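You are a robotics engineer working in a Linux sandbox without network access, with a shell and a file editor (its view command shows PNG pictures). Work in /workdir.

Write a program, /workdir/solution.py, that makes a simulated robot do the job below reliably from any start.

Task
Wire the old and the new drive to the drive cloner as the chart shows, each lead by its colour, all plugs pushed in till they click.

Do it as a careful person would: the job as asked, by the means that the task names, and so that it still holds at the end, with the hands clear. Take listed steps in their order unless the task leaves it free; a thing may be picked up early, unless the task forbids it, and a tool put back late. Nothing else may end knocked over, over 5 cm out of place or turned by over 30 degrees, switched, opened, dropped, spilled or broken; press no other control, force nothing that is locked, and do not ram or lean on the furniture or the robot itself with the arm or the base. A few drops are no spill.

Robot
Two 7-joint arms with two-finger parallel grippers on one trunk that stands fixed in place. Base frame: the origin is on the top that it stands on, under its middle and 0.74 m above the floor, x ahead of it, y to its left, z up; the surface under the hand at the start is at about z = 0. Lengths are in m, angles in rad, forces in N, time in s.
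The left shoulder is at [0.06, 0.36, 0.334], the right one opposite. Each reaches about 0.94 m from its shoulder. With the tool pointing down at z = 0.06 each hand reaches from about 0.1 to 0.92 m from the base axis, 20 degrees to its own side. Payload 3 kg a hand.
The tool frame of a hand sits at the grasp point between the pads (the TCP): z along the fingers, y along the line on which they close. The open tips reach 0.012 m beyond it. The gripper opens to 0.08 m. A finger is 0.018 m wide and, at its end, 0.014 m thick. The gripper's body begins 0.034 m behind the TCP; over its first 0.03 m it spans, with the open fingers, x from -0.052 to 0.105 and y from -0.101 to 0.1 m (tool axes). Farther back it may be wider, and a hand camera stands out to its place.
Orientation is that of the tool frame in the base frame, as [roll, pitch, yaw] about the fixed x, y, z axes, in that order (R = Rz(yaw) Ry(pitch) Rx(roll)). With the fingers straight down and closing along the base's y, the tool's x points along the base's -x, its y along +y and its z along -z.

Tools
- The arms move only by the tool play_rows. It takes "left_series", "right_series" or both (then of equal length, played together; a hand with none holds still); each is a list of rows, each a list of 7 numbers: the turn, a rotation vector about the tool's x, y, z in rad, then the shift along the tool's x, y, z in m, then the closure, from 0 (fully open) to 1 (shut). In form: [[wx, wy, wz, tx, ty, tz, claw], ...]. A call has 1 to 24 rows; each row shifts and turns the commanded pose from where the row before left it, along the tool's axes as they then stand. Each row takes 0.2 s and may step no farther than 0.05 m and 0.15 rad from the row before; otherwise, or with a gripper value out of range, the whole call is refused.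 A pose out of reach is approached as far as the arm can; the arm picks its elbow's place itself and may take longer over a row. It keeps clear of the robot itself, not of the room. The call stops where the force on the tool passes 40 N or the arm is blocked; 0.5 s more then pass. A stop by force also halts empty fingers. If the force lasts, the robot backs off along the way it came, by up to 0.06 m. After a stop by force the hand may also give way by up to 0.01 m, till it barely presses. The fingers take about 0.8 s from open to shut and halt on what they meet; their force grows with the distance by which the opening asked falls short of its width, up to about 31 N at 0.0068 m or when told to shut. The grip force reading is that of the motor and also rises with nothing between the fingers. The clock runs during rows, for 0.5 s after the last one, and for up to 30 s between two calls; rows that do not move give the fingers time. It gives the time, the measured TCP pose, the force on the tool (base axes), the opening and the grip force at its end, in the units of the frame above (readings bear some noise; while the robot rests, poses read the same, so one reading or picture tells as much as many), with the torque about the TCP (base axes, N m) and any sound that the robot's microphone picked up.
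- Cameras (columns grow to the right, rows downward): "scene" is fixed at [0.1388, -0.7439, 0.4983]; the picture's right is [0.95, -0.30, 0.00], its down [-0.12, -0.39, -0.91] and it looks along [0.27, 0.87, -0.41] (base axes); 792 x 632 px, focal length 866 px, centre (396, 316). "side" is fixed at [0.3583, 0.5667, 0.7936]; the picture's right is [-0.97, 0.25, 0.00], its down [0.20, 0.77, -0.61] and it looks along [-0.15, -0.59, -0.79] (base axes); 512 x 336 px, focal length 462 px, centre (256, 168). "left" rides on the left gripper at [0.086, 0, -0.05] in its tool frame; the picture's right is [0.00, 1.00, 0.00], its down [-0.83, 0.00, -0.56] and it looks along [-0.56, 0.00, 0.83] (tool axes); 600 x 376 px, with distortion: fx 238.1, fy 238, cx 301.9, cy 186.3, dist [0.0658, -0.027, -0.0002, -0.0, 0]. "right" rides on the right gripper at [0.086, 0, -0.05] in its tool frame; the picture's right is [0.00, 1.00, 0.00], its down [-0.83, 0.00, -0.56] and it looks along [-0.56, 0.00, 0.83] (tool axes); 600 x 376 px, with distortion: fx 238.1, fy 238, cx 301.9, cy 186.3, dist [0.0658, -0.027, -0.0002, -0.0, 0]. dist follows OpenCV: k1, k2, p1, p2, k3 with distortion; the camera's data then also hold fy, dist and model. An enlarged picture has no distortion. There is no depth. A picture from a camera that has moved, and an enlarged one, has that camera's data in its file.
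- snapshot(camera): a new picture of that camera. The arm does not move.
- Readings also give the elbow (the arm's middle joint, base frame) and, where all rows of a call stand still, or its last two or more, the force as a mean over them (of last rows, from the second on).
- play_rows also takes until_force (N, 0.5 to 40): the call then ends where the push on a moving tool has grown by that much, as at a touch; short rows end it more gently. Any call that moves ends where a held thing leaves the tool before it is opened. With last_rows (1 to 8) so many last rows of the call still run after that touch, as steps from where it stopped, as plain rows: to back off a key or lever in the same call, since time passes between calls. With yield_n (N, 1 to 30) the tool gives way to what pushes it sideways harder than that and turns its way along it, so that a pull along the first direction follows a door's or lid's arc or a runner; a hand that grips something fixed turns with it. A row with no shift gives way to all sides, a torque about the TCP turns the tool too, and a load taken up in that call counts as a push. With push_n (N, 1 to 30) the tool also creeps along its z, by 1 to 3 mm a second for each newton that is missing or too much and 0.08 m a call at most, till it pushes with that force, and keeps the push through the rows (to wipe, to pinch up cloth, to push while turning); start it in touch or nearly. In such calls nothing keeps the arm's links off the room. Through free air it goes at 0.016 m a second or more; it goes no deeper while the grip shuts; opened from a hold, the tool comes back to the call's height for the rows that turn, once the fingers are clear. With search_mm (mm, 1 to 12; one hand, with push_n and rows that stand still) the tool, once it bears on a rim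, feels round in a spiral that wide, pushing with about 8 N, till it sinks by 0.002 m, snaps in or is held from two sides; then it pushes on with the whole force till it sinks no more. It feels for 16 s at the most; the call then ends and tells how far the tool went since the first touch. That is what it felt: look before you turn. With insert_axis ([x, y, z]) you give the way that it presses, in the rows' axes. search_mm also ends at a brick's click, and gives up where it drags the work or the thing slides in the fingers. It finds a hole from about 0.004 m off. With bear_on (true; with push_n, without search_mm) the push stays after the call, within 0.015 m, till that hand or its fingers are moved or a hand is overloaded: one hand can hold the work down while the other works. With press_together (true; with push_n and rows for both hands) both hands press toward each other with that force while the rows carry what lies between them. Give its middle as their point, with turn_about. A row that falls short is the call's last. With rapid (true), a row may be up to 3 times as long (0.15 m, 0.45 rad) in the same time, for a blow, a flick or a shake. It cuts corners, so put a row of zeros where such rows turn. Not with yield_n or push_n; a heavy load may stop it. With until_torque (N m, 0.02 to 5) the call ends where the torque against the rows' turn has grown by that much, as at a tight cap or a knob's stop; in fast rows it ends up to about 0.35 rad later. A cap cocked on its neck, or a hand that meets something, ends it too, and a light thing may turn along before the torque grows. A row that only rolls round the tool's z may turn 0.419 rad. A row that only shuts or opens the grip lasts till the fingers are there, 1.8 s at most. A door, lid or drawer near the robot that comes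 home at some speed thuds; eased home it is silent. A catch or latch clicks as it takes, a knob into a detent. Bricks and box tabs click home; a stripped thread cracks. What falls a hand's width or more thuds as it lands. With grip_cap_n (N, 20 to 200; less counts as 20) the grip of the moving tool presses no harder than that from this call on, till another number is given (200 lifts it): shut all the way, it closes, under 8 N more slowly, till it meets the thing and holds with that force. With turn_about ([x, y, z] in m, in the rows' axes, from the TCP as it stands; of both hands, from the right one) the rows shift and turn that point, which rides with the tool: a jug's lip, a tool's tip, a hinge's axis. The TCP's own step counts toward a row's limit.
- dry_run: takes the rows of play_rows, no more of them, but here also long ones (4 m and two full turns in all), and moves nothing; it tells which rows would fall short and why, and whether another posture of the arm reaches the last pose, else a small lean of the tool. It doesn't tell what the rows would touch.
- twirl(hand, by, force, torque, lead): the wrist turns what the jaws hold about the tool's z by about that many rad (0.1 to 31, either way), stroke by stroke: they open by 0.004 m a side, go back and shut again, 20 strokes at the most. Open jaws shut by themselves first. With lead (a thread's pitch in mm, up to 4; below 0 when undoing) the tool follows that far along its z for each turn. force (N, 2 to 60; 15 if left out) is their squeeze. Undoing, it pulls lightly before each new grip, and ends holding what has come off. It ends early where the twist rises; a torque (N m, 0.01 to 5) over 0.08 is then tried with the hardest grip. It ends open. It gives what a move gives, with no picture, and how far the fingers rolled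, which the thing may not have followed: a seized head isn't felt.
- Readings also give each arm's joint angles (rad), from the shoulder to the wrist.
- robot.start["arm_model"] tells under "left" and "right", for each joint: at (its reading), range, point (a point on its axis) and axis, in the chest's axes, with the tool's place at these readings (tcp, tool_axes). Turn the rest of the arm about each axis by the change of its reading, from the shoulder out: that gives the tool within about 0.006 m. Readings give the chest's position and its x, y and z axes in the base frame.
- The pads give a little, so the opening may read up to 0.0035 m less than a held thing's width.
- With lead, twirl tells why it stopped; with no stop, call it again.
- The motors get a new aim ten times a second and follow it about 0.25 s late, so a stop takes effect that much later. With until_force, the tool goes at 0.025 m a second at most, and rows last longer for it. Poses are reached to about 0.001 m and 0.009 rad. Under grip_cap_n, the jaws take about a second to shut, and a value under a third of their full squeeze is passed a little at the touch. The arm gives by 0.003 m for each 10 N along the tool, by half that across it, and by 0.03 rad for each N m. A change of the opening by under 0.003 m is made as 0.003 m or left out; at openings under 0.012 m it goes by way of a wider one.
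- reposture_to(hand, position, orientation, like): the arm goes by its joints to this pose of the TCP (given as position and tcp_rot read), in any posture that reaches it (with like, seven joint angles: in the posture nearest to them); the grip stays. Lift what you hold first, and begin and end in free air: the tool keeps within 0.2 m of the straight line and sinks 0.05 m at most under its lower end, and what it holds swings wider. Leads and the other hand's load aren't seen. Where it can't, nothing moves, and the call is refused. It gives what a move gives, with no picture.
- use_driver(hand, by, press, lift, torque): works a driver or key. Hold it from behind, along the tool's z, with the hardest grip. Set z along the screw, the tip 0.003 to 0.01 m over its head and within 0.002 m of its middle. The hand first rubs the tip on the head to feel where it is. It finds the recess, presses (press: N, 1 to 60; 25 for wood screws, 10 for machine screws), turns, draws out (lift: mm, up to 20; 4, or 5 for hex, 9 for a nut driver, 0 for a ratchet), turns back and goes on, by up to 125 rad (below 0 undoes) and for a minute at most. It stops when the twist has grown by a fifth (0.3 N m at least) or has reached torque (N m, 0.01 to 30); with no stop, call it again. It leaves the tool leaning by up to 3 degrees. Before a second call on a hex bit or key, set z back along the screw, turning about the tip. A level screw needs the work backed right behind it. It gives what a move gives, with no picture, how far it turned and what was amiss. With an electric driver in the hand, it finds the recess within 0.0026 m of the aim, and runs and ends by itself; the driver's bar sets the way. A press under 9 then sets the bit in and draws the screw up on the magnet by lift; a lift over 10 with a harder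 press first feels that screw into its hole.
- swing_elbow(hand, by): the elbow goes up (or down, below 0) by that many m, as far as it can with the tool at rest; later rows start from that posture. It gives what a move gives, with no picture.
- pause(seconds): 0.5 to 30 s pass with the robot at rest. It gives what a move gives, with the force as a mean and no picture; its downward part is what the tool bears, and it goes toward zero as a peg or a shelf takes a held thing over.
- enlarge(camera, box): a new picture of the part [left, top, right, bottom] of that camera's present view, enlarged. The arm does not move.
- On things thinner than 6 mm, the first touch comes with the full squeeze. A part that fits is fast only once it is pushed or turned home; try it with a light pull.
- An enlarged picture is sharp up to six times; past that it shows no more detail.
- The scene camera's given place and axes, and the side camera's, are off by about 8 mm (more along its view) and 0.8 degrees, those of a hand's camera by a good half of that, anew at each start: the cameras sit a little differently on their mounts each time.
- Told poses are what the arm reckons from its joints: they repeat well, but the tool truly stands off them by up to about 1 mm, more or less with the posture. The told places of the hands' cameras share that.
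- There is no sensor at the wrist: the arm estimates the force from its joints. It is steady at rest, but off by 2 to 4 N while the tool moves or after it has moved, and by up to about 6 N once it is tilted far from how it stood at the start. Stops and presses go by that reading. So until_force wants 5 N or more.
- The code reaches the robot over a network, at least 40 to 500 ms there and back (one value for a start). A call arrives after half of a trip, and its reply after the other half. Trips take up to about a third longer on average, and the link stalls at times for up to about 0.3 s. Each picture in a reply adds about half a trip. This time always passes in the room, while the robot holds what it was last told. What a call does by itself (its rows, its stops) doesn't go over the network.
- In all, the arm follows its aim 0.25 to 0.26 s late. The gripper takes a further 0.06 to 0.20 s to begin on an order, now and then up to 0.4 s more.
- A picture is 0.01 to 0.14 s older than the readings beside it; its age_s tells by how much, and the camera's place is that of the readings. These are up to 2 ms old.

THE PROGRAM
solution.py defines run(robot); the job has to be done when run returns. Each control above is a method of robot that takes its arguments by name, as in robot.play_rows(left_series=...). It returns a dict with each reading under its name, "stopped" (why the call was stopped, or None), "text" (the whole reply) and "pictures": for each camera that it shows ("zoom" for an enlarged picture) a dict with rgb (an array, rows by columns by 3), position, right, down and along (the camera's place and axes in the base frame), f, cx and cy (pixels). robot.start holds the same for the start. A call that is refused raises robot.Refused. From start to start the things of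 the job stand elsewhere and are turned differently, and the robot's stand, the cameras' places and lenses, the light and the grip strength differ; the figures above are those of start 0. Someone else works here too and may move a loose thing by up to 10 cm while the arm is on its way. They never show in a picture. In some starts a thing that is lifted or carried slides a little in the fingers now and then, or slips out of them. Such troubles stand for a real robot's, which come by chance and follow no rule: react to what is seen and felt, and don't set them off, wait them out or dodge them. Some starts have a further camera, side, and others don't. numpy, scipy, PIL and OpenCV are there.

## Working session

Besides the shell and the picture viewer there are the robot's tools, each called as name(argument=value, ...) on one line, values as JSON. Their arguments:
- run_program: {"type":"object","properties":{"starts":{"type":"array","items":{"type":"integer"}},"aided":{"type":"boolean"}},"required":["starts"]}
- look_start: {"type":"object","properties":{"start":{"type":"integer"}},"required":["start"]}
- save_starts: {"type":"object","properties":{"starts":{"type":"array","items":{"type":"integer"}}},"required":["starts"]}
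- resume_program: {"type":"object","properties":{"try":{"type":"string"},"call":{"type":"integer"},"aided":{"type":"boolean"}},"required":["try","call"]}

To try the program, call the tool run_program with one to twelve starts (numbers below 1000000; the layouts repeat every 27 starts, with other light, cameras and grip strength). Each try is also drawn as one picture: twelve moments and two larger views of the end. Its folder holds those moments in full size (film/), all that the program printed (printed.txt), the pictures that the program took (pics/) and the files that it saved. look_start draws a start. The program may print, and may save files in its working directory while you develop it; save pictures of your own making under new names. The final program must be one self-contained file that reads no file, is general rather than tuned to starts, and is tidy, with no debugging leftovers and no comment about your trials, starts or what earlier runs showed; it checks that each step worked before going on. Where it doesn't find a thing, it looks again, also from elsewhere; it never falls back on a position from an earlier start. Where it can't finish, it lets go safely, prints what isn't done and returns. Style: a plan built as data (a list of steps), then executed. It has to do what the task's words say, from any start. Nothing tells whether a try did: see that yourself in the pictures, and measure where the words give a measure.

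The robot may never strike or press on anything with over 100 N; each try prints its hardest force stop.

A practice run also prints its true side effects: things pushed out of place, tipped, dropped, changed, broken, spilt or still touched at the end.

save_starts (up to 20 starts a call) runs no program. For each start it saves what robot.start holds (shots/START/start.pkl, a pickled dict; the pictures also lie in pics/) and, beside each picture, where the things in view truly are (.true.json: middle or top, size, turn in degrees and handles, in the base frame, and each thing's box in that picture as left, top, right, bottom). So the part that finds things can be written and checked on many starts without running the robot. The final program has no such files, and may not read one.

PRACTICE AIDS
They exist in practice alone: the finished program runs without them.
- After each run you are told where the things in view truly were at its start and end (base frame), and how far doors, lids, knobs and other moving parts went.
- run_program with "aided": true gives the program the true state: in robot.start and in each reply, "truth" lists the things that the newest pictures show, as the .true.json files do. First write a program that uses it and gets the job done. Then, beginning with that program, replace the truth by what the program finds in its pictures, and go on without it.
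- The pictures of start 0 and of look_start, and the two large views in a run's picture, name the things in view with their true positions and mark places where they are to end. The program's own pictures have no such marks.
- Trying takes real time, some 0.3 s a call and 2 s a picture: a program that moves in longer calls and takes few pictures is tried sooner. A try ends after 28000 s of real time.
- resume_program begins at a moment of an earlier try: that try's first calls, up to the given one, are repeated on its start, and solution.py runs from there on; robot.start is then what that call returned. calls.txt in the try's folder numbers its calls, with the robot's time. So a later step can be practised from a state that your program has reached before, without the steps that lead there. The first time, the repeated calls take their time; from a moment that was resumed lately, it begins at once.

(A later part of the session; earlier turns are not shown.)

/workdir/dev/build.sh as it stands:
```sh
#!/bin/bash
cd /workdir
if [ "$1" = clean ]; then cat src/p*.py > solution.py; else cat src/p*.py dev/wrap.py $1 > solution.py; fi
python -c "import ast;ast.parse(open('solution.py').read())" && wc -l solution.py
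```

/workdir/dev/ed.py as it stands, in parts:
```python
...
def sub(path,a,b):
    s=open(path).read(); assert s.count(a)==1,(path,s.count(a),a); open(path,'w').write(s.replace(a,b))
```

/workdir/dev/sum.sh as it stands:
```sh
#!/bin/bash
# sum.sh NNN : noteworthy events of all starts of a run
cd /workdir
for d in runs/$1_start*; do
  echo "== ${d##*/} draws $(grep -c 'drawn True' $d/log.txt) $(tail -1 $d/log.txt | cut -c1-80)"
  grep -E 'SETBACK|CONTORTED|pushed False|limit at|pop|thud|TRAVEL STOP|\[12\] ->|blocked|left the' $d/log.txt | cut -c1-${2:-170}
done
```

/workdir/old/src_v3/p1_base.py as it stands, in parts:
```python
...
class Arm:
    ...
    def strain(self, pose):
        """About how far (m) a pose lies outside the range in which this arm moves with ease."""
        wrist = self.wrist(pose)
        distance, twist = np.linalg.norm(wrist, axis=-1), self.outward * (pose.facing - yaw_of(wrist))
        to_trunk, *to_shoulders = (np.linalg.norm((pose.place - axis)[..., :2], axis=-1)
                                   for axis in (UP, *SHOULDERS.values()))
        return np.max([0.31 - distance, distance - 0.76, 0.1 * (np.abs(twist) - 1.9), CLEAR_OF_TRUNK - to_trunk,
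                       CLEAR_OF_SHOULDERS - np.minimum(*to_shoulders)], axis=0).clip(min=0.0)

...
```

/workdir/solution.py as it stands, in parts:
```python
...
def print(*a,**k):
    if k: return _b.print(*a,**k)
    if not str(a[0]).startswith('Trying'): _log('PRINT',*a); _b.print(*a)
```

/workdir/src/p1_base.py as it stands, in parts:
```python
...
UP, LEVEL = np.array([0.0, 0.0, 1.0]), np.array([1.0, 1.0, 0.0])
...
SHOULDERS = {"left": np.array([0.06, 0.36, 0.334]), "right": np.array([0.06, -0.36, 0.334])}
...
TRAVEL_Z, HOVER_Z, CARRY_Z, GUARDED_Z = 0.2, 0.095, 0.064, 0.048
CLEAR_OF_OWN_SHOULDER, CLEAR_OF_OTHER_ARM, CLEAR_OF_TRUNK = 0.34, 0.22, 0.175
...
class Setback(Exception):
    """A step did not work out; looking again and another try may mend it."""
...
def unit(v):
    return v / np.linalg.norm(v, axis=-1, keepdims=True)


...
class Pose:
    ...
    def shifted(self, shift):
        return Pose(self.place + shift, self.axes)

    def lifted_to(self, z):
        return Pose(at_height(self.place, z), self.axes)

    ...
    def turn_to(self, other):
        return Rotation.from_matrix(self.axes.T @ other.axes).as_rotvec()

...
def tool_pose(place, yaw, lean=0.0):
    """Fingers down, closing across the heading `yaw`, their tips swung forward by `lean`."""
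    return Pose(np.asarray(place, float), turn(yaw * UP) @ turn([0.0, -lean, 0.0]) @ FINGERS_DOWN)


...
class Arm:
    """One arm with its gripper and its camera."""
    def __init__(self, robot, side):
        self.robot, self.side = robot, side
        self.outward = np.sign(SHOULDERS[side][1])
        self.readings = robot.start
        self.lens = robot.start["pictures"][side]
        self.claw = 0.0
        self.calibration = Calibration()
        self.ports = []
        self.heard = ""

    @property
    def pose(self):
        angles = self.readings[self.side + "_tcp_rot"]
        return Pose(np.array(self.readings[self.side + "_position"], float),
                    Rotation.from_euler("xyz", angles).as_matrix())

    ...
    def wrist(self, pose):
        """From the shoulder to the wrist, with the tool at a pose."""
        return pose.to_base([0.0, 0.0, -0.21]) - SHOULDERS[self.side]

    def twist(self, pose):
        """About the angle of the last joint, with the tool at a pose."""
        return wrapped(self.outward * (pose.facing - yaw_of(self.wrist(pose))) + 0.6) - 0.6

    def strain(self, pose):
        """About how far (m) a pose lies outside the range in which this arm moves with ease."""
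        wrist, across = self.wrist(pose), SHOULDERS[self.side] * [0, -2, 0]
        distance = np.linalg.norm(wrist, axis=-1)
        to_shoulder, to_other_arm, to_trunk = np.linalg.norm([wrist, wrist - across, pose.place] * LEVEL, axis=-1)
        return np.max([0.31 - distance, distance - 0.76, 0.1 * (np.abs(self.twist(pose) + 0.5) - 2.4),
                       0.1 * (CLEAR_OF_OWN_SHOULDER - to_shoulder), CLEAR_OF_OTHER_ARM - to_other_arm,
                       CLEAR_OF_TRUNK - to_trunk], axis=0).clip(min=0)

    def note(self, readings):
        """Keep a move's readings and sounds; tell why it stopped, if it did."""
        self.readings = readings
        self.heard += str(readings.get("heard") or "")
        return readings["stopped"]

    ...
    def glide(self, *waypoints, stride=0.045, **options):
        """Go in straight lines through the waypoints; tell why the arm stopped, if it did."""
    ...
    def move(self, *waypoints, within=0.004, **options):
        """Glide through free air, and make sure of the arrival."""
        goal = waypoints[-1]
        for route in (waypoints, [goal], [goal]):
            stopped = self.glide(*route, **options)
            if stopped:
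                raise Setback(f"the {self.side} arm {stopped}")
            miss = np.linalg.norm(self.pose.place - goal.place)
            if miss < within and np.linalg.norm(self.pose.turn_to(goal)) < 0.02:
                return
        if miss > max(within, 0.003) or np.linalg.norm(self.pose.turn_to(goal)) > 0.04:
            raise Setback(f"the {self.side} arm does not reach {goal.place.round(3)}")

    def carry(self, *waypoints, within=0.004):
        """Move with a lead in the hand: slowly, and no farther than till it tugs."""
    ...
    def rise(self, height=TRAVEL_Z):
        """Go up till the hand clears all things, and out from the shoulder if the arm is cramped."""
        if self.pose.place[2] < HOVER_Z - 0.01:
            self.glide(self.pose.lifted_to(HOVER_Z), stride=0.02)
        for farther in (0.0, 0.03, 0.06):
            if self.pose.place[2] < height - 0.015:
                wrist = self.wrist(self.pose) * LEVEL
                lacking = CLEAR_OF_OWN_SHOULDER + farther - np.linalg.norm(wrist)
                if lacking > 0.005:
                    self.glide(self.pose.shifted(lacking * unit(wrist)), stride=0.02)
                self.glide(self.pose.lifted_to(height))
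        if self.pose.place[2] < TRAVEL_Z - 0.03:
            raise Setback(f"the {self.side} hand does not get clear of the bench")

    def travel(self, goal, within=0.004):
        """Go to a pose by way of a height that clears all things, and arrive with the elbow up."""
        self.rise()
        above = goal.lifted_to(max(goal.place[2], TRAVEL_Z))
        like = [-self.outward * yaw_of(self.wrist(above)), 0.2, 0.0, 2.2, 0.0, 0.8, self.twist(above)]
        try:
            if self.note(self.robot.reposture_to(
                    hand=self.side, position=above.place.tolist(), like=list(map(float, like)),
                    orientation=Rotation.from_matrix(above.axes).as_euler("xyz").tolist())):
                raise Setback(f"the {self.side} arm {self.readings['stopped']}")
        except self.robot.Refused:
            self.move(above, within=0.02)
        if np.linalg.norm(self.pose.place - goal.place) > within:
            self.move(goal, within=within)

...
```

```bash
cd /workdir && dev/sum.sh 030 220; grep -v '\]        ' runs/030_start540020/log.txt | grep -n -B12 -A8 "FORCE" | cut -c1-260; echo; grep -v '\]        ' runs/030_start540002/log.txt | tail -45 | cut -c1-230
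```

```text
== 030_start540002 draws 9 [625 t=851] PRINT All plugs are in.
== 030_start540020 draws 9 [625 t=956] PRINT All plugs are in.
[461 t=690]   FORCE stopped in row 2 (right hand): the force on the tool passed its limit at 40 N (the readings are from [307.6, -336.6, 13.3]
[462 t=690]   play right [7] -> row 2 (right hand): the force on the tool passed its limit at 40 N (the readings are from after the stop) None [307.6, -336.6, 13.3] F [-0.6, -0.7, 2.1] w 0.0026 []
[468 t=699]   CONTORTED right [366.1, -332.0, 198.4] [2.33, 0.716, -2.149, 2.833, 0.684, 1.051, -0.426]
119-[428 t=642]   hold [-2.2, -0.2, 8.3] pitch -7.6 rim [0.0, 0.1, -0.0]
120-[431 t=648]   play right [30, 4] -> row 5 (right hand): SANK snap [398.8, -25.1, 45.0] F [-0.4, 0.1, 0.5] w 0.0161 [[0.0063, -0.0003, 0.0003]]
121-[431 t=648]   pushed True short [-0.7, -0.0, 0.6]
122-[436 t=652]   fit 436 red [402.7, -25.6, 36.5] yaw -0 pitch -1 roll -0 m1.00 moved [0.1, -0.2, 0.1]
123-[449 t=667] survey right [440, 443, 446, 449]
124-[449 t=667] #### order ['yellow', 'green', 'red', 'blue'] blue
125-[449 t=667] == connect blue 1 attempt 0
126-[449 t=667]   ways [(4, 'unease 0.137 clash 0.0', 'left')] awkward [1]
127-[449 t=667] DRAW [('blue', 1)] False
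128-[449 t=667] take right blue [375.0, -374.3, 5.0] yaw 20 pitch 2 roll 5 m0.98 tool [337.1, -386.7, 13.5] yaw 19 lean -9 clash 0.0 cost 1.8 slack 0.020 strain 0.003
129-[452 t=673]   fit 452 blue [374.5, -374.0, 4.9] yaw 18 pitch 0 roll 0 m1.00 moved [-0.4, 0.4, -0.2]
130-[458 t=682]   took w 0.0026 [336.9, -386.4, 13.7] yaw 19 lean -9 [0.129, 0.26, -0.187, 2.943, -0.045, 0.084, -0.342]
131:[461 t=690]   FORCE stopped in row 2 (right hand): the force on the tool passed its limit at 40 N (the readings are from [307.6, -336.6, 13.3]
132-[462 t=690]   play right [7] -> row 2 (right hand): the force on the tool passed its limit at 40 N (the readings are from after the stop) None [307.6, -336.6, 13.3] F [-0.6, -0.7, 2.1] w 0.0026 []
133-[466 t=696]   drawn True [308.1, -336.3, 94.8] yaw -1 lean -9
134-[468 t=699]   CONTORTED right [366.1, -332.0, 198.4] [2.33, 0.716, -2.149, 2.833, 0.684, 1.051, -0.426]
135-[480 t=715] survey right [471, 474, 477, 480]
136-[480 t=715]   ways [(4, 'unease 0.077 clash 0.0', 'left'), (7, 'unease 0.053 clash 0.0', 'left')] awkward []
137-[480 t=715] DRAW [('blue', 0), ('blue', 1)] True
138-[482 t=723] take left blue [346.9, -288.4, 5.0] yaw -11 pitch 1 roll 3 m0.96 tool [343.0, -287.7, 13.3] yaw -11 lean 5 clash 0.0 cost 0.0 slack 0.000 strain 0.000
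139-[485 t=729]   fit 485 blue [345.5, -288.0, 4.9] yaw -12 pitch 0 roll -1 m1.00 moved [-1.5, 0.2, -0.1]

[481 t=642] survey left [472, 475, 478, 481]
[481 t=642]   ways [(7, 'unease 0.024 clash 0.0', 'left')] awkward [0]
[481 t=642] DRAW [('blue', 0)] False
[481 t=642] take left blue [322.8, -209.4, 7.6] yaw -13 pitch 1 roll 22 m0.90 tool [283.8, -201.2, 12.5] yaw -13 lean -0 clash 0.0 cost 0.8 slack 0.020 strain 0.000
[484 t=650]   fit 484 blue [321.9, -209.1, 6.5] yaw -11 pitch 1 roll 1 m1.00 moved [-0.9, -0.3, -1.0]
[489 t=658]   took w 0.0025 [283.8, -201.4, 13.2] yaw -13 lean -0 [1.161, 0.698, 0.03, 1.967, -0.038, 0.475, 0.99]
[496 t=668]   drawn True [233.6, -210.8, 94.8] yaw -1 lean 0
[509 t=680] survey left [500, 503, 506, 509]
[509 t=680]   ways [(4, 'unease 0.037 clash 0.0', 'left'), (7, 'unease 0.026 clash 0.0', 'left')] awkward []
[509 t=680] DRAW [('blue', 0), ('blue', 1)] True
[509 t=680] take left blue [273.8, -211.8, 6.8] yaw -2 pitch -1 roll 2 m0.99 tool [248.8, -210.9, 12.5] yaw -2 lean -0 clash 0.0 cost 0.4 slack 0.005 strain 0.000
[512 t=688]   fit 512 blue [273.1, -211.7, 6.1] yaw -2 pitch 0 roll -0 m1.00 moved [-0.7, 0.0, -0.7]
[517 t=695]   took w 0.006 [248.8, -211.5, 13.3] yaw -2 lean 0 [1.354, 0.696, -0.096, 1.976, 0.136, 0.473, 1.126]
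[524 t=709]   drawn True [138.2, -130.5, 94.9] yaw 0 lean -0
[537 t=722] survey left [528, 531, 534, 537]
[537 t=722]   ways [(4, 'unease 0.009 clash 0.0', 'left')] awkward [1]
[537 t=722] PLUG into 4
[537 t=722] take left blue [164.2, -120.9, 5.8] yaw 29 pitch 2 roll 9 m0.98 tool [160.7, -122.9, 13.3] yaw 29 lean 6 clash 0.0 cost 0.0 slack 0.000 strain 0.002
[540 t=729]   fit 540 blue [163.3, -120.5, 5.6] yaw 29 pitch 0 roll 0 m1.00 moved [-0.5, 0.8, -0.3]
[545 t=736]   took w 0.0161 [159.6, -123.0, 13.9] yaw 29 lean 6 [1.737, 0.539, -0.302, 2.347, 0.171, 0.321, 1.817]
[550 t=751]   fit 550 blue [334.9, -25.2, 36.4] yaw 0 pitch 1 roll -0 m0.98 moved [1.4, 0.2, -0.5]
[550 t=751]   hold [-4.9, 0.2, 9.4] pitch -5.2 rim [-0.0, 0.3, 0.0]
[553 t=757]   play left [30, 4] -> row 5 (left hand): SANK snap [348.0, -25.1, 45.5] F [-1.3, 0.3, 0.8] w 0.0161 [[0.0065, -0.0002, 0.0002]]
[553 t=757]   pushed True short [1.5, 0.2, -0.3]
[558 t=761]   fit 558 blue [352.4, -25.0, 36.8] yaw 0 pitch -1 roll 0 m1.00 moved [0.3, 0.4, 0.1]
[558 t=761] == connect blue 2 attempt 0
[571 t=774] survey left [562, 565, 568, 571]
[571 t=774]   ways [(7, 'unease 0.000 clash 0.0', 'left')] awkward []
[571 t=774] PLUG into 7
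[571 t=774] take left blue [241.5, -224.7, 5.7] yaw -68 pitch -2 roll -5 m1.00 tool [240.0, -221.0, 13.3] yaw -68 lean 2 clash 0.0 cost 0.0 slack 0.000 strain 0.000
[577 t=782]   fit 577 blue [241.3, -224.7, 5.6] yaw -67 pitch 0 roll -1 m1.00 moved [-0.0, -0.2, -0.1]
[581 t=788]   took w 0.0161 [240.0, -221.4, 13.4] yaw -67 lean 2 [0.949, 0.735, 0.302, 1.955, -0.442, 0.482, 0.387]
[585 t=798]   fit 585 blue [333.6, -230.2, 36.2] yaw -1 pitch 1 roll -0 m0.90 moved [1.1, 0.5, -0.8]
[585 t=798]   hold [-4.4, 0.5, 8.7] pitch -0.8 rim [0.0, 0.0, -0.2]
[587 t=805]   play left [30, 4] -> row 5 (left hand): SANK snap [349.4, -230.5, 45.5] F [-0.3, 0.8, 0.5] w 0.0161 [[0.0065, 0.0002, 0.0002]]
[587 t=805]   pushed True short [2.0, 0.4, -0.5]
[592 t=809]   fit 592 blue [352.2, -230.8, 37.5] yaw -0 pitch -2 roll 0 m1.00 moved [0.5, -0.4, 0.1]
[597 t=820]   fit 597 red [351.5, 229.4, 36.8] yaw 1 pitch 1 roll -0 m1.00 moved [-0.6, -0.3, 0.1]
[601 t=824]   fit 601 yellow [351.4, 169.4, 36.8] yaw 2 pitch -0 roll 0 m1.00 moved [-0.7, -0.3, 0.2]
[605 t=828]   fit 605 yellow [351.7, 71.8, 36.6] yaw -0 pitch 1 roll 0 m1.00 moved [-0.3, -0.0, 0.0]
[609 t=832]   fit 609 red [352.1, 24.9, 36.9] yaw -0 pitch -1 roll 0 m1.00 moved [0.2, 0.2, 0.1]
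[613 t=835]   fit 613 blue [352.1, -25.2, 36.7] yaw 1 pitch 0 roll -0 m1.00 moved [0.2, -0.0, 0.1]
[617 t=838]   fit 617 green [351.8, -72.4, 36.6] yaw -0 pitch 1 roll 1 m1.00 moved [-0.1, -0.3, -0.0]
[621 t=843]   fit 621 green [352.3, -170.0, 36.7] yaw -1 pitch -1 roll 0 m1.00 moved [0.5, 0.2, 0.2]
[625 t=851] PRINT All plugs are in.
```

```bash
cd /workdir && cat > dev/probe_reach.py <<'E'


def run(robot):
    import re
    arm = Arm.__new__(Arm)
    arm.robot, arm.side, arm.outward, arm.readings, arm.claw, arm.heard = robot, "left", 1.0, robot.start, 0.0, ""
    arm.readings = robot.pause(seconds=0.5)
    print("at", arm.pose.place.round(3), arm.readings["right_position"], arm.readings["right_joint angles"])
    for yaw in (0.3, 0.0, -0.4, -0.8, -1.2, -1.5):
        arm.travel(tool_pose([0.36, -0.1, 0.2], yaw, 0.07))
        for z in (0.2, 0.15, 0.095, 0.02):
            out = []
            for y in (-0.12, -0.17, -0.22, -0.27, -0.32):
                here = arm.pose
                way = [tool_pose([0.36, y, z], yaw, 0.07)] + [tool_pose([x, y, z], yaw, 0.07) for x in np.arange(0.34, 0.13, -0.01)]
                rows = []
                for goal in way:
                    rows.append([*map(float, here.turn_to(goal)), *map(float, (goal.place - here.place) @ here.axes), 0.0])
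                    here = goal
                text = robot.dry_run(left_series=rows)["text"]
                if yaw == -0.8 and y == -0.22:
                    print(text[:500])
                m = re.search(r"[Rr]ows? (\d+)", text)
                k = int(m.group(1)) if m else None
                if k and 1 < k <= len(way):
                    p = way[k - 2]
                    out.append("y%.2f x%.2f d%.3f s%.3f" % (y, p.place[0], np.linalg.norm((arm.wrist(p) + [0, 0.72, 0])[:2]), arm.strain(p)))
                else:
                    out.append("y%.2f %s" % (y, k))
            print("yaw", yaw, "z", z, " | ".join(out))
E
cat src/p1_base.py dev/probe_reach.py > solution.py
```

```text
(no output)
```

resume_program(try="029_start540002", call=508)

```text
start 540002: the program ran to its end; ended at 697 s after 127 calls; force stops 0; side effects: none; picture: runs/031_start540002/film.png
truly, at the start (base frame, m): yellow power lead middle [0.223, 0.093, 0.003]; yellow plug middle [0.321, 0.128, 0.005], turned -96.0 degrees; yellow plug middle [0.311, 0.038, 0.005], turned -96.0 degrees; red data lead middle [0.2, 0.194, 0.003]; red plug middle [0.254, 0.281, 0.005], turned -58.0 degrees; red plug middle [0.303, 0.205, 0.005], turned -58.0 degrees; blue data lead middle [0.233, -0.256, 0.003]; blue plug middle [0.324, -0.209, 0.005], turned -89.0 degrees; blue plug middle [0.326, -0.299, 0.005], turned -89.0 degrees; green power lead middle [0.189, -0.126, 0.003]; green plug middle [0.259, -0.051, 0.005], turned -68.0 degrees; green plug middle [0.292, -0.135, 0.005], turned -68.0 degrees; wiring chart middle [0.59, 0.01, 0.133], turned -89.0 degrees
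truly, at the end (base frame, m): yellow power lead middle [0.262, 0.12, 0.019]; yellow plug middle [0.352, 0.17, 0.036], turned -88.0 degrees; yellow plug middle [0.352, 0.072, 0.036], turned -90.0 degrees; red data lead middle [0.274, 0.126, 0.026]; red plug middle [0.352, 0.23, 0.036], turned -89.0 degrees; red plug middle [0.352, 0.025, 0.036], turned -90.0 degrees; blue data lead middle [0.231, -0.083, 0.013]; blue plug middle [0.352, -0.025, 0.037], turned -90.0 degrees; blue plug middle [0.235, -0.223, 0.005], turned -159.0 degrees; green power lead middle [0.262, -0.12, 0.021]; green plug middle [0.352, -0.072, 0.036], turned -90.0 degrees; green plug middle [0.352, -0.17, 0.036], turned -90.0 degrees; wiring chart middle [0.59, 0.01, 0.133], turned -89.0 degrees; thumb nut middle [0.185, -0.696, 0.102], turned -90.0 degrees; fan guard middle [0.165, -0.676, 0.091], turned -90.0 degrees; new filter middle [0.165, -0.676, 0.083], turned -90.0 degrees
row 11, 12, 13, 14, 15, 16, 17, 18, 19, 20, 21, 22 (row 11: the arm would meet the other arm; short by 0.008 m and 0.0 rad; no clear posture reaches the last pose from here; it does with the tool turned by [-0.384, -0.367, 0.0] rad about the base axes)
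yaw -0.8 z 0.2 y-0.12 None | y-0.17 None | y-0.22 x0.26 d0.242 s0.000 | y-0.27 x0.27 d0.224 s0.000 | y-0.32 x0.25 d0.187 s0.033
left hand would fall short: row 17, 18, 19, 20, 21, 22 (row 17: the arm would meet the other arm; short by 0.009 m and 0.0 rad; no clear posture reaches the last pose from here; it does with the tool turned by [-0.175, 0.192, -0.017] rad about the base axes)
yaw -0.8 z 0.15 y-0.12 None | y-0.17 None | y-0.22 x0.20 d0.199 s0.021 | y-0.27 x0.24 d0.197 s0.023 | y-0.32 x0.27 d0.206 s0.014
left hand would fall short: row 16, 17, 18, 19, 20, 21, 22 (row 16: the arm would meet the robot's body; short by 0.013 m and 0.0 rad; no clear posture reaches the last pose from here; it does with the tool turned by [-0.367, 0.367, -0.035] rad about the base axes)
yaw -0.8 z 0.095 y-0.12 None | y-0.17 None | y-0.22 x0.21 d0.205 s0.015 | y-0.27 x0.25 d0.206 s0.014 | y-0.32 x0.25 d0.187 s0.033
left hand would fall short: row 15, 16, 17, 18, 19, 20, 21, 22 (row 15: the arm would meet the robot's body; short by 0.006 m and 0.0 rad; no clear posture reaches the last pose from here)
yaw -0.8 z 0.02 y-0.12 None | y-0.17 None | y-0.22 x0.22 d0.212 s0.008 | y-0.27 x0.25 d0.206 s0.014 | y-0.32 x0.25 d0.187 s0.033
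yaw -1.2 z 0.2 y-0.12 None | y-0.17 None | y-0.22 x0.25 d0.240 s0.000 | y-0.27 x0.29 d0.247 s0.000 | y-0.32 x0.27 d0.212 s0.008
yaw -1.2 z 0.15 y-0.12 None | y-0.17 None | y-0.22 x0.19 d0.198 s0.022 | y-0.27 x0.23 d0.195 s0.025 | y-0.32 x0.26 d0.202 s0.018
yaw -1.2 z 0.095 y-0.12 None | y-0.17 None | y-0.22 x0.20 d0.204 s0.016 | y-0.27 x0.25 d0.212 s0.008 | y-0.32 x0.26 d0.202 s0.018
yaw -1.2 z 0.02 y-0.12 None | y-0.17 None | y-0.22 x0.20 d0.204 s0.016 | y-0.27 x0.25 d0.212 s0.008 | y-0.32 x0.26 d0.202 s0.018
yaw -1.5 z 0.2 y-0.12 None | y-0.17 None | y-0.22 x0.19 d0.201 s0.019 | y-0.27 x0.28 d0.243 s0.000 | y-0.32 x0.29 d0.235 s0.000
yaw -1.5 z 0.15 y-0.12 None | y-0.17 None | y-0.22 x0.19 d0.201 s0.019 | y-0.27 x0.23 d0.199 s0.021 | y-0.32 x0.26 d0.206 s0.014
yaw -1.5 z 0.095 y-0.12 None | y-0.17 None | y-0.22 x0.17 d0.189 s0.031 | y-0.27 x0.24 d0.207 s0.013 | y-0.32 x0.26 d0.206 s0.014
yaw -1.5 z 0.02 y-0.12 None | y-0.17 None | y-0.22 None | y-0.27 x0.24 d0.207 s0.013 | y-0.32 x0.26 d0.206 s0.014
```

```bash
cd /workdir/dev && cat ed.py && python - <<'E'
from ed import *
sub(p1,'''        self.outward = np.sign(SHOULDERS[side][1])
''','''        self.outward = np.sign(SHOULDERS[side][1])
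        self.across = SHOULDERS[side] * [0, -2, 0]
''')
sub(p1,'''        wrist, across = self.wrist(pose), SHOULDERS[self.side] * [0, -2, 0]
        distance = np.linalg.norm(wrist, axis=-1)
        to_shoulder, to_other_arm, to_trunk = np.linalg.norm([wrist, wrist - across, pose.place] * LEVEL, axis=-1)
''','''        wrist = self.wrist(pose)
        distance = np.linalg.norm(wrist, axis=-1)
        to_shoulder, to_other_arm, to_trunk = np.linalg.norm([wrist, wrist - self.across, pose.place] * LEVEL, axis=-1)
''')
sub(p1,'''    def note(self, readings):
''','''    def roomy(self, pose, farther=0.0):
        """The pose moved out from both shoulders, to where the hand has room to go up and down."""
        for shoulder, clearance in ((0.0, CLEAR_OF_OWN_SHOULDER), (self.across, CLEAR_OF_OTHER_ARM + 0.05)):
            away = (self.wrist(pose) - shoulder) * LEVEL
            pose = pose.shifted(max(clearance + farther - np.linalg.norm(away), 0.0) * unit(away))
        return pose

    def note(self, readings):
''')
sub(p1,'''        """Go up till the hand clears all things, and out from the shoulder if the arm is cramped."""
''','''        """Go up till the hand clears all things, and out from the shoulders if the arm is cramped."""
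''')
sub(p1,'''                wrist = self.wrist(self.pose) * LEVEL
                lacking = CLEAR_OF_OWN_SHOULDER + farther - np.linalg.norm(wrist)
                if lacking > 0.005:
                    self.glide(self.pose.shifted(lacking * unit(wrist)), stride=0.02)
''','''                roomy = self.roomy(self.pose, farther)
                if np.linalg.norm(roomy.place - self.pose.place) > 0.005:
                    self.glide(roomy, stride=0.02)
''')
sub(p1,'''        above = goal.lifted_to(max(goal.place[2], TRAVEL_Z))
''','''        above = self.roomy(goal.lifted_to(TRAVEL_Z)) if goal.place[2] <= HOVER_Z else goal
        above = above.lifted_to(max(above.place[2], TRAVEL_Z))
''')
E
cd /workdir && cat > dev/probe_reach.py <<'E'


def run(robot):
    arm = Arm.__new__(Arm)
    arm.robot, arm.side, arm.outward, arm.readings, arm.claw, arm.heard = robot, "left", 1.0, robot.start, 0.5, ""
    arm.across = np.array([0, -0.72, 0])
    arm.readings = robot.pause(seconds=0.5)
    ok = 0
    for yaw in (0.3, -0.4, -1.2):
        for x, y in ((0.234, -0.223), (0.219, -0.216), (0.262, -0.247), (0.19, -0.18), (0.28, -0.3), (0.295, -0.36), (0.15, -0.14),
                     (0.3, 0.2), (0.33, 0.26), (0.36, 0.33), (0.25, 0.13)):
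            goal = tool_pose([x, y, HOVER_Z], yaw, 0.07)
            s = float(arm.strain(goal.lifted_to(0.013)))
            if s >= 0.02:
                continue
            try:
                arm.travel(goal)
                q = arm.readings["left_joint angles"]
                arm.rise()
                ok += 1
                q2 = arm.readings["left_joint angles"]
                if abs(q[2]) > 1 or abs(q2[2]) > 1:
                    print("odd", yaw, x, y, q, q2)
            except Setback as e:
                print(yaw, x, y, round(s, 3), e, arm.pose.place.round(3))
    print("ok", ok)
E
cat src/p1_base.py dev/probe_reach.py > solution.py
```

```text
p1,p2,p3,p4,p5=['/workdir/src/'+n for n in ('p1_base.py','p2_ports.py','p3_leads.py','p4_plan.py','p5_job.py')]
def sub(path,a,b):
    s=open(path).read(); assert s.count(a)==1,(path,s.count(a),a); open(path,'w').write(s.replace(a,b))
```

resume_program(try="029_start540002", call=508)

```text
start 540002: the program ran to its end; ended at 877 s after 139 calls; force stops 0; side effects: none; picture: runs/032_start540002/film.png
truly, at the start (base frame, m): yellow power lead middle [0.223, 0.093, 0.003]; yellow plug middle [0.321, 0.128, 0.005], turned -96.0 degrees; yellow plug middle [0.311, 0.038, 0.005], turned -96.0 degrees; red data lead middle [0.2, 0.194, 0.003]; red plug middle [0.254, 0.281, 0.005], turned -58.0 degrees; red plug middle [0.303, 0.205, 0.005], turned -58.0 degrees; blue data lead middle [0.233, -0.256, 0.003]; blue plug middle [0.324, -0.209, 0.005], turned -89.0 degrees; blue plug middle [0.326, -0.299, 0.005], turned -89.0 degrees; green power lead middle [0.189, -0.126, 0.003]; green plug middle [0.259, -0.051, 0.005], turned -68.0 degrees; green plug middle [0.292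, -0.135, 0.005], turned -68.0 degrees; wiring chart middle [0.59, 0.01, 0.133], turned -89.0 degrees
truly, at the end (base frame, m): yellow power lead middle [0.262, 0.12, 0.019]; yellow plug middle [0.352, 0.17, 0.036], turned -88.0 degrees; yellow plug middle [0.352, 0.072, 0.036], turned -90.0 degrees; red data lead middle [0.274, 0.126, 0.026]; red plug middle [0.352, 0.23, 0.036], turned -89.0 degrees; red plug middle [0.352, 0.025, 0.036], turned -90.0 degrees; blue data lead middle [0.231, -0.083, 0.013]; blue plug middle [0.352, -0.025, 0.037], turned -90.0 degrees; blue plug middle [0.235, -0.223, 0.005], turned -159.0 degrees; green power lead middle [0.262, -0.12, 0.021]; green plug middle [0.352, -0.072, 0.036], turned -90.0 degrees; green plug middle [0.352, -0.17, 0.036], turned -90.0 degrees; wiring chart middle [0.59, 0.01, 0.133], turned -89.0 degrees; thumb nut middle [0.185, -0.696, 0.102], turned -90.0 degrees; fan guard middle [0.165, -0.676, 0.091], turned -90.0 degrees; new filter middle [0.165, -0.676, 0.083], turned -90.0 degrees
0.3 0.295 -0.36 0.005 the left arm does not reach [ 0.295 -0.36   0.095] [ 0.324 -0.361  0.155]
odd 0.3 0.3 0.2 [-0.372, -0.265, 1.286, 3.033, 0.855, 0.241, 0.37] [-0.248, -0.639, 1.0, 2.845, 0.703, 0.761, 0.421]
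odd 0.3 0.33 0.26 [-0.585, -0.267, 1.271, 3.033, 0.932, 0.244, 0.07] [-0.489, -0.632, 0.997, 2.843, 0.726, 0.756, 0.161]
odd 0.3 0.36 0.33 [-0.689, -0.162, 1.011, 3.035, 0.623, 0.168, 0.005] [-0.627, -0.538, 0.859, 2.855, 0.602, 0.682, -0.01]
odd 0.3 0.25 0.13 [0.042, -0.192, 1.045, 3.03, 0.469, 0.218, 0.918] [0.192, -0.555, 0.831, 2.866, 0.524, 0.719, 0.836]
odd -0.4 0.295 -0.36 [0.574, 1.466, 1.349, 1.197, -1.47, 1.388, 1.361] [0.572, 1.34, 1.408, 1.073, -1.365, 1.517, 1.227]
odd -0.4 0.3 0.2 [-0.454, -0.339, 1.405, 3.004, 1.15, 0.323, -0.569] [-0.354, -0.714, 1.091, 2.827, 0.876, 0.829, -0.417]
odd -0.4 0.33 0.26 [-0.517, -0.225, 1.171, 3.03, 0.97, 0.232, -0.698] [-0.447, -0.585, 0.925, 2.848, 0.723, 0.731, -0.557]
odd -1.2 0.295 -0.36 [0.66, 1.192, 0.949, 1.255, -1.005, 1.098, 0.475] [0.621, 1.079, 1.016, 1.175, -0.911, 1.255, 0.374]
odd -1.2 0.3 0.2 [-0.185, -0.194, 1.026, 3.032, 0.935, 0.237, -1.276] [-0.237, -0.574, 0.918, 2.838, 0.735, 0.761, -1.157]
ok 32
```

```bash
cd /workdir/dev && python - <<'E'
from ed import *
sub(p1,'''        self.ports = []
        self.heard = ""
''','''        self.ports, self.shortfalls = [], []
        self.heard = ""
''')
sub(p1,'''        return np.max([0.31 - distance, distance - 0.76, 0.1 * (np.abs(self.twist(pose) + 0.5) - 2.4),
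                       0.1 * (CLEAR_OF_OWN_SHOULDER - to_shoulder), CLEAR_OF_OTHER_ARM - to_other_arm,
                       CLEAR_OF_TRUNK - to_trunk], axis=0).clip(min=0)
''','''        excess = np.max([0.31 - distance, distance - 0.76, 0.1 * (np.abs(self.twist(pose) + 0.5) - 2.4),
                         0.1 * (CLEAR_OF_OWN_SHOULDER - to_shoulder), CLEAR_OF_OTHER_ARM - to_other_arm,
                         CLEAR_OF_TRUNK - to_trunk], axis=0)
        missed = sum(np.linalg.norm((pose.place - place) * LEVEL, axis=-1) < 0.025 for place in self.shortfalls)
        return excess.clip(min=0) + 0.008 * missed
''')
sub(p1,'''        """Glide through free air, and make sure of the arrival."""
''','''        """Glide through free air, and make sure of the arrival; a low place that is missed is kept in mind."""
''')
sub(p1,'''        if miss > max(within, 0.003) or np.linalg.norm(self.pose.turn_to(goal)) > 0.04:
            raise Setback(''','''        if miss > max(within, 0.003) or np.linalg.norm(self.pose.turn_to(goal)) > 0.04:
            if goal.place[2] <= HOVER_Z:
                self.shortfalls.append(goal.place)
            raise Setback(''')
sub(p1,'''            if self.note(self.robot.reposture_to(
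                    hand=self.side, position=above.place.tolist(), like=list(map(float, like)),
                    orientation=Rotation.from_matrix(above.axes).as_euler("xyz").tolist())):
                raise Setback(f"the {self.side} arm {self.readings['stopped']}")
        except self.robot.Refused:
            self.move(above, within=0.02)
''','''            stopped = self.note(self.robot.reposture_to(
                hand=self.side, position=above.place.tolist(), like=list(map(float, like)),
                orientation=Rotation.from_matrix(above.axes).as_euler("xyz").tolist()))
        except self.robot.Refused:
            stopped = self.glide(above)
        if stopped:
            raise Setback(f"the {self.side} arm {stopped}")
''')
E
cd /workdir && sed -n '/^class Arm/,/def aim_fingers/p' src/p1_base.py && dev/build.sh && python - <<'E'
import sys; sys.path.insert(0,'/workdir')
src=''.join(open(f'/workdir/src/{n}').read() for n in ('p1_base.py',))
import types; m=types.ModuleType('m'); sys.modules['m']=m; exec(src,m.__dict__)
import numpy as np
class R: start={'pictures':{'left':None}}
a=m.Arm(R,'left'); p=m.tool_pose([0.25,-0.2,0.013],0.0)
print(a.strain(p)); a.shortfalls+= [np.array([0.25,-0.2,0.095])]*2
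print(a.strain(p), a.strain(p.shifted(np.array([[0,0,0],[0.05,0,0.]]))))
E
```

```text
class Arm:
    """One arm with its gripper and its camera."""

    def __init__(self, robot, side):
        self.robot, self.side = robot, side
        self.outward = np.sign(SHOULDERS[side][1])
        self.across = SHOULDERS[side] * [0, -2, 0]
        self.readings = robot.start
        self.lens = robot.start["pictures"][side]
        self.claw = 0.0
        self.calibration = Calibration()
        self.ports, self.shortfalls = [], []
        self.heard = ""

    @property
    def pose(self):
        angles = self.readings[self.side + "_tcp_rot"]
        return Pose(np.array(self.readings[self.side + "_position"], float),
                    Rotation.from_euler("xyz", angles).as_matrix())

    @property
    def opening(self):
        return self.readings[self.side + "_width"]

    def wrist(self, pose):
        """From the shoulder to the wrist, with the tool at a pose."""
        return pose.to_base([0.0, 0.0, -0.21]) - SHOULDERS[self.side]

    def twist(self, pose):
        """About the angle of the last joint, with the tool at a pose."""
        return wrapped(self.outward * (pose.facing - yaw_of(self.wrist(pose))) + 0.6) - 0.6

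    def strain(self, pose):
        """About how far (m) a pose lies outside the range in which this arm moves with ease."""
        wrist = self.wrist(pose)
        distance = np.linalg.norm(wrist, axis=-1)
        to_shoulder, to_other_arm, to_trunk = np.linalg.norm([wrist, wrist - self.across, pose.place] * LEVEL, axis=-1)
        excess = np.max([0.31 - distance, distance - 0.76, 0.1 * (np.abs(self.twist(pose) + 0.5) - 2.4),
                         0.1 * (CLEAR_OF_OWN_SHOULDER - to_shoulder), CLEAR_OF_OTHER_ARM - to_other_arm,
                         CLEAR_OF_TRUNK - to_trunk], axis=0)
        missed = sum(np.linalg.norm((pose.place - place) * LEVEL, axis=-1) < 0.025 for place in self.shortfalls)
        return excess.clip(min=0) + 0.008 * missed

    def roomy(self, pose, farther=0.0):
        """The pose moved out from both shoulders, to where the hand has room to go up and down."""
        for shoulder, clearance in ((0.0, CLEAR_OF_OWN_SHOULDER), (self.across, CLEAR_OF_OTHER_ARM + 0.05)):
            away = (self.wrist(pose) - shoulder) * LEVEL
            pose = pose.shifted(max(clearance + farther - np.linalg.norm(away), 0.0) * unit(away))
        return pose

    def note(self, readings):
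        """Keep a move's readings and sounds; tell why it stopped, if it did."""
        self.readings = readings
        self.heard += str(readings.get("heard") or "")
        return readings["stopped"]

    def play(self, steps, **options):
        """Play turn-and-shift steps with the present closure; tell why they stopped, if they did."""
        rows = [[*map(float, step), self.claw] for step in steps]
        for first in range(0, len(rows), 24):
            if self.note(self.robot.play_rows(**{self.side + "_series": rows[first:first + 24]}, **options)):
                break
        return self.readings["stopped"]

    def glide(self, *waypoints, stride=0.045, **options):
        """Go in straight lines through the waypoints; tell why the arm stopped, if it did."""
        steps, here = [], self.pose
        for goal in waypoints:
            rotation, shift = here.turn_to(goal), goal.place - here.place
            count = int(max(np.linalg.norm(shift) / stride, np.linalg.norm(rotation) / min(0.14, 6 * stride))) + 1
            if steps:
                steps.append(np.zeros(6))
            steps += [np.r_[rotation, shift @ here.axes @ turn(rotation * k / count)] / count for k in range(count)]
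            here = goal
        return self.play(steps, **options)

    def move(self, *waypoints, within=0.004, **options):
        """Glide through free air, and make sure of the arrival; a low place that is missed is kept in mind."""
        goal = waypoints[-1]
        for route in (waypoints, [goal], [goal]):
            stopped = self.glide(*route, **options)
            if stopped:
                raise Setback(f"the {self.side} arm {stopped}")
            miss = np.linalg.norm(self.pose.place - goal.place)
            if miss < within and np.linalg.norm(self.pose.turn_to(goal)) < 0.02:
                return
        if miss > max(within, 0.003) or np.linalg.norm(self.pose.turn_to(goal)) > 0.04:
            if goal.place[2] <= HOVER_Z:
                self.shortfalls.append(goal.place)
            raise Setback(f"the {self.side} arm does not reach {goal.place.round(3)}")

    def carry(self, *waypoints, within=0.004):
        """Move with a lead in the hand: slowly, and no farther than till it tugs."""
        self.move(*waypoints, within=within, stride=0.015, until_force=12)

    def lower_to(self, goal):
        """Go down gently, no farther than to a touch; tell by how much the hand stays above the goal."""
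        for above, stride in ((0.003, 0.005), (0.0, 0.0006), (0.0, 0.0006)):
            stage = goal.shifted(above * UP)
            if self.pose.place[2] > stage.place[2] + 0.0004 and self.glide(stage, stride=stride, until_force=7):
                break
        return self.pose.place[2] - goal.place[2]

    def rise(self, height=TRAVEL_Z):
        """Go up till the hand clears all things, and out from the shoulders if the arm is cramped."""
        if self.pose.place[2] < HOVER_Z - 0.01:
            self.glide(self.pose.lifted_to(HOVER_Z), stride=0.02)
        for farther in (0.0, 0.03, 0.06):
            if self.pose.place[2] < height - 0.015:
                roomy = self.roomy(self.pose, farther)
                if np.linalg.norm(roomy.place - self.pose.place) > 0.005:
                    self.glide(roomy, stride=0.02)
                self.glide(self.pose.lifted_to(height))
        if self.pose.place[2] < TRAVEL_Z - 0.03:
            raise Setback(f"the {self.side} hand does not get clear of the bench")

    def travel(self, goal, within=0.004):
        """Go to a pose by way of a height that clears all things, and arrive with the elbow up."""
        self.rise()
        above = self.roomy(goal.lifted_to(TRAVEL_Z)) if goal.place[2] <= HOVER_Z else goal
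        above = above.lifted_to(max(above.place[2], TRAVEL_Z))
        like = [-self.outward * yaw_of(self.wrist(above)), 0.2, 0.0, 2.2, 0.0, 0.8, self.twist(above)]
        try:
            stopped = self.note(self.robot.reposture_to(
                hand=self.side, position=above.place.tolist(), like=list(map(float, like)),
                orientation=Rotation.from_matrix(above.axes).as_euler("xyz").tolist()))
        except self.robot.Refused:
            stopped = self.glide(above)
        if stopped:
            raise Setback(f"the {self.side} arm {stopped}")
        if np.linalg.norm(self.pose.place - goal.place) > within:
            self.move(goal, within=within)

    def aim_fingers(self, opening):
1558 solution.py
0.0
0.016 [0.016 0.   ]
```

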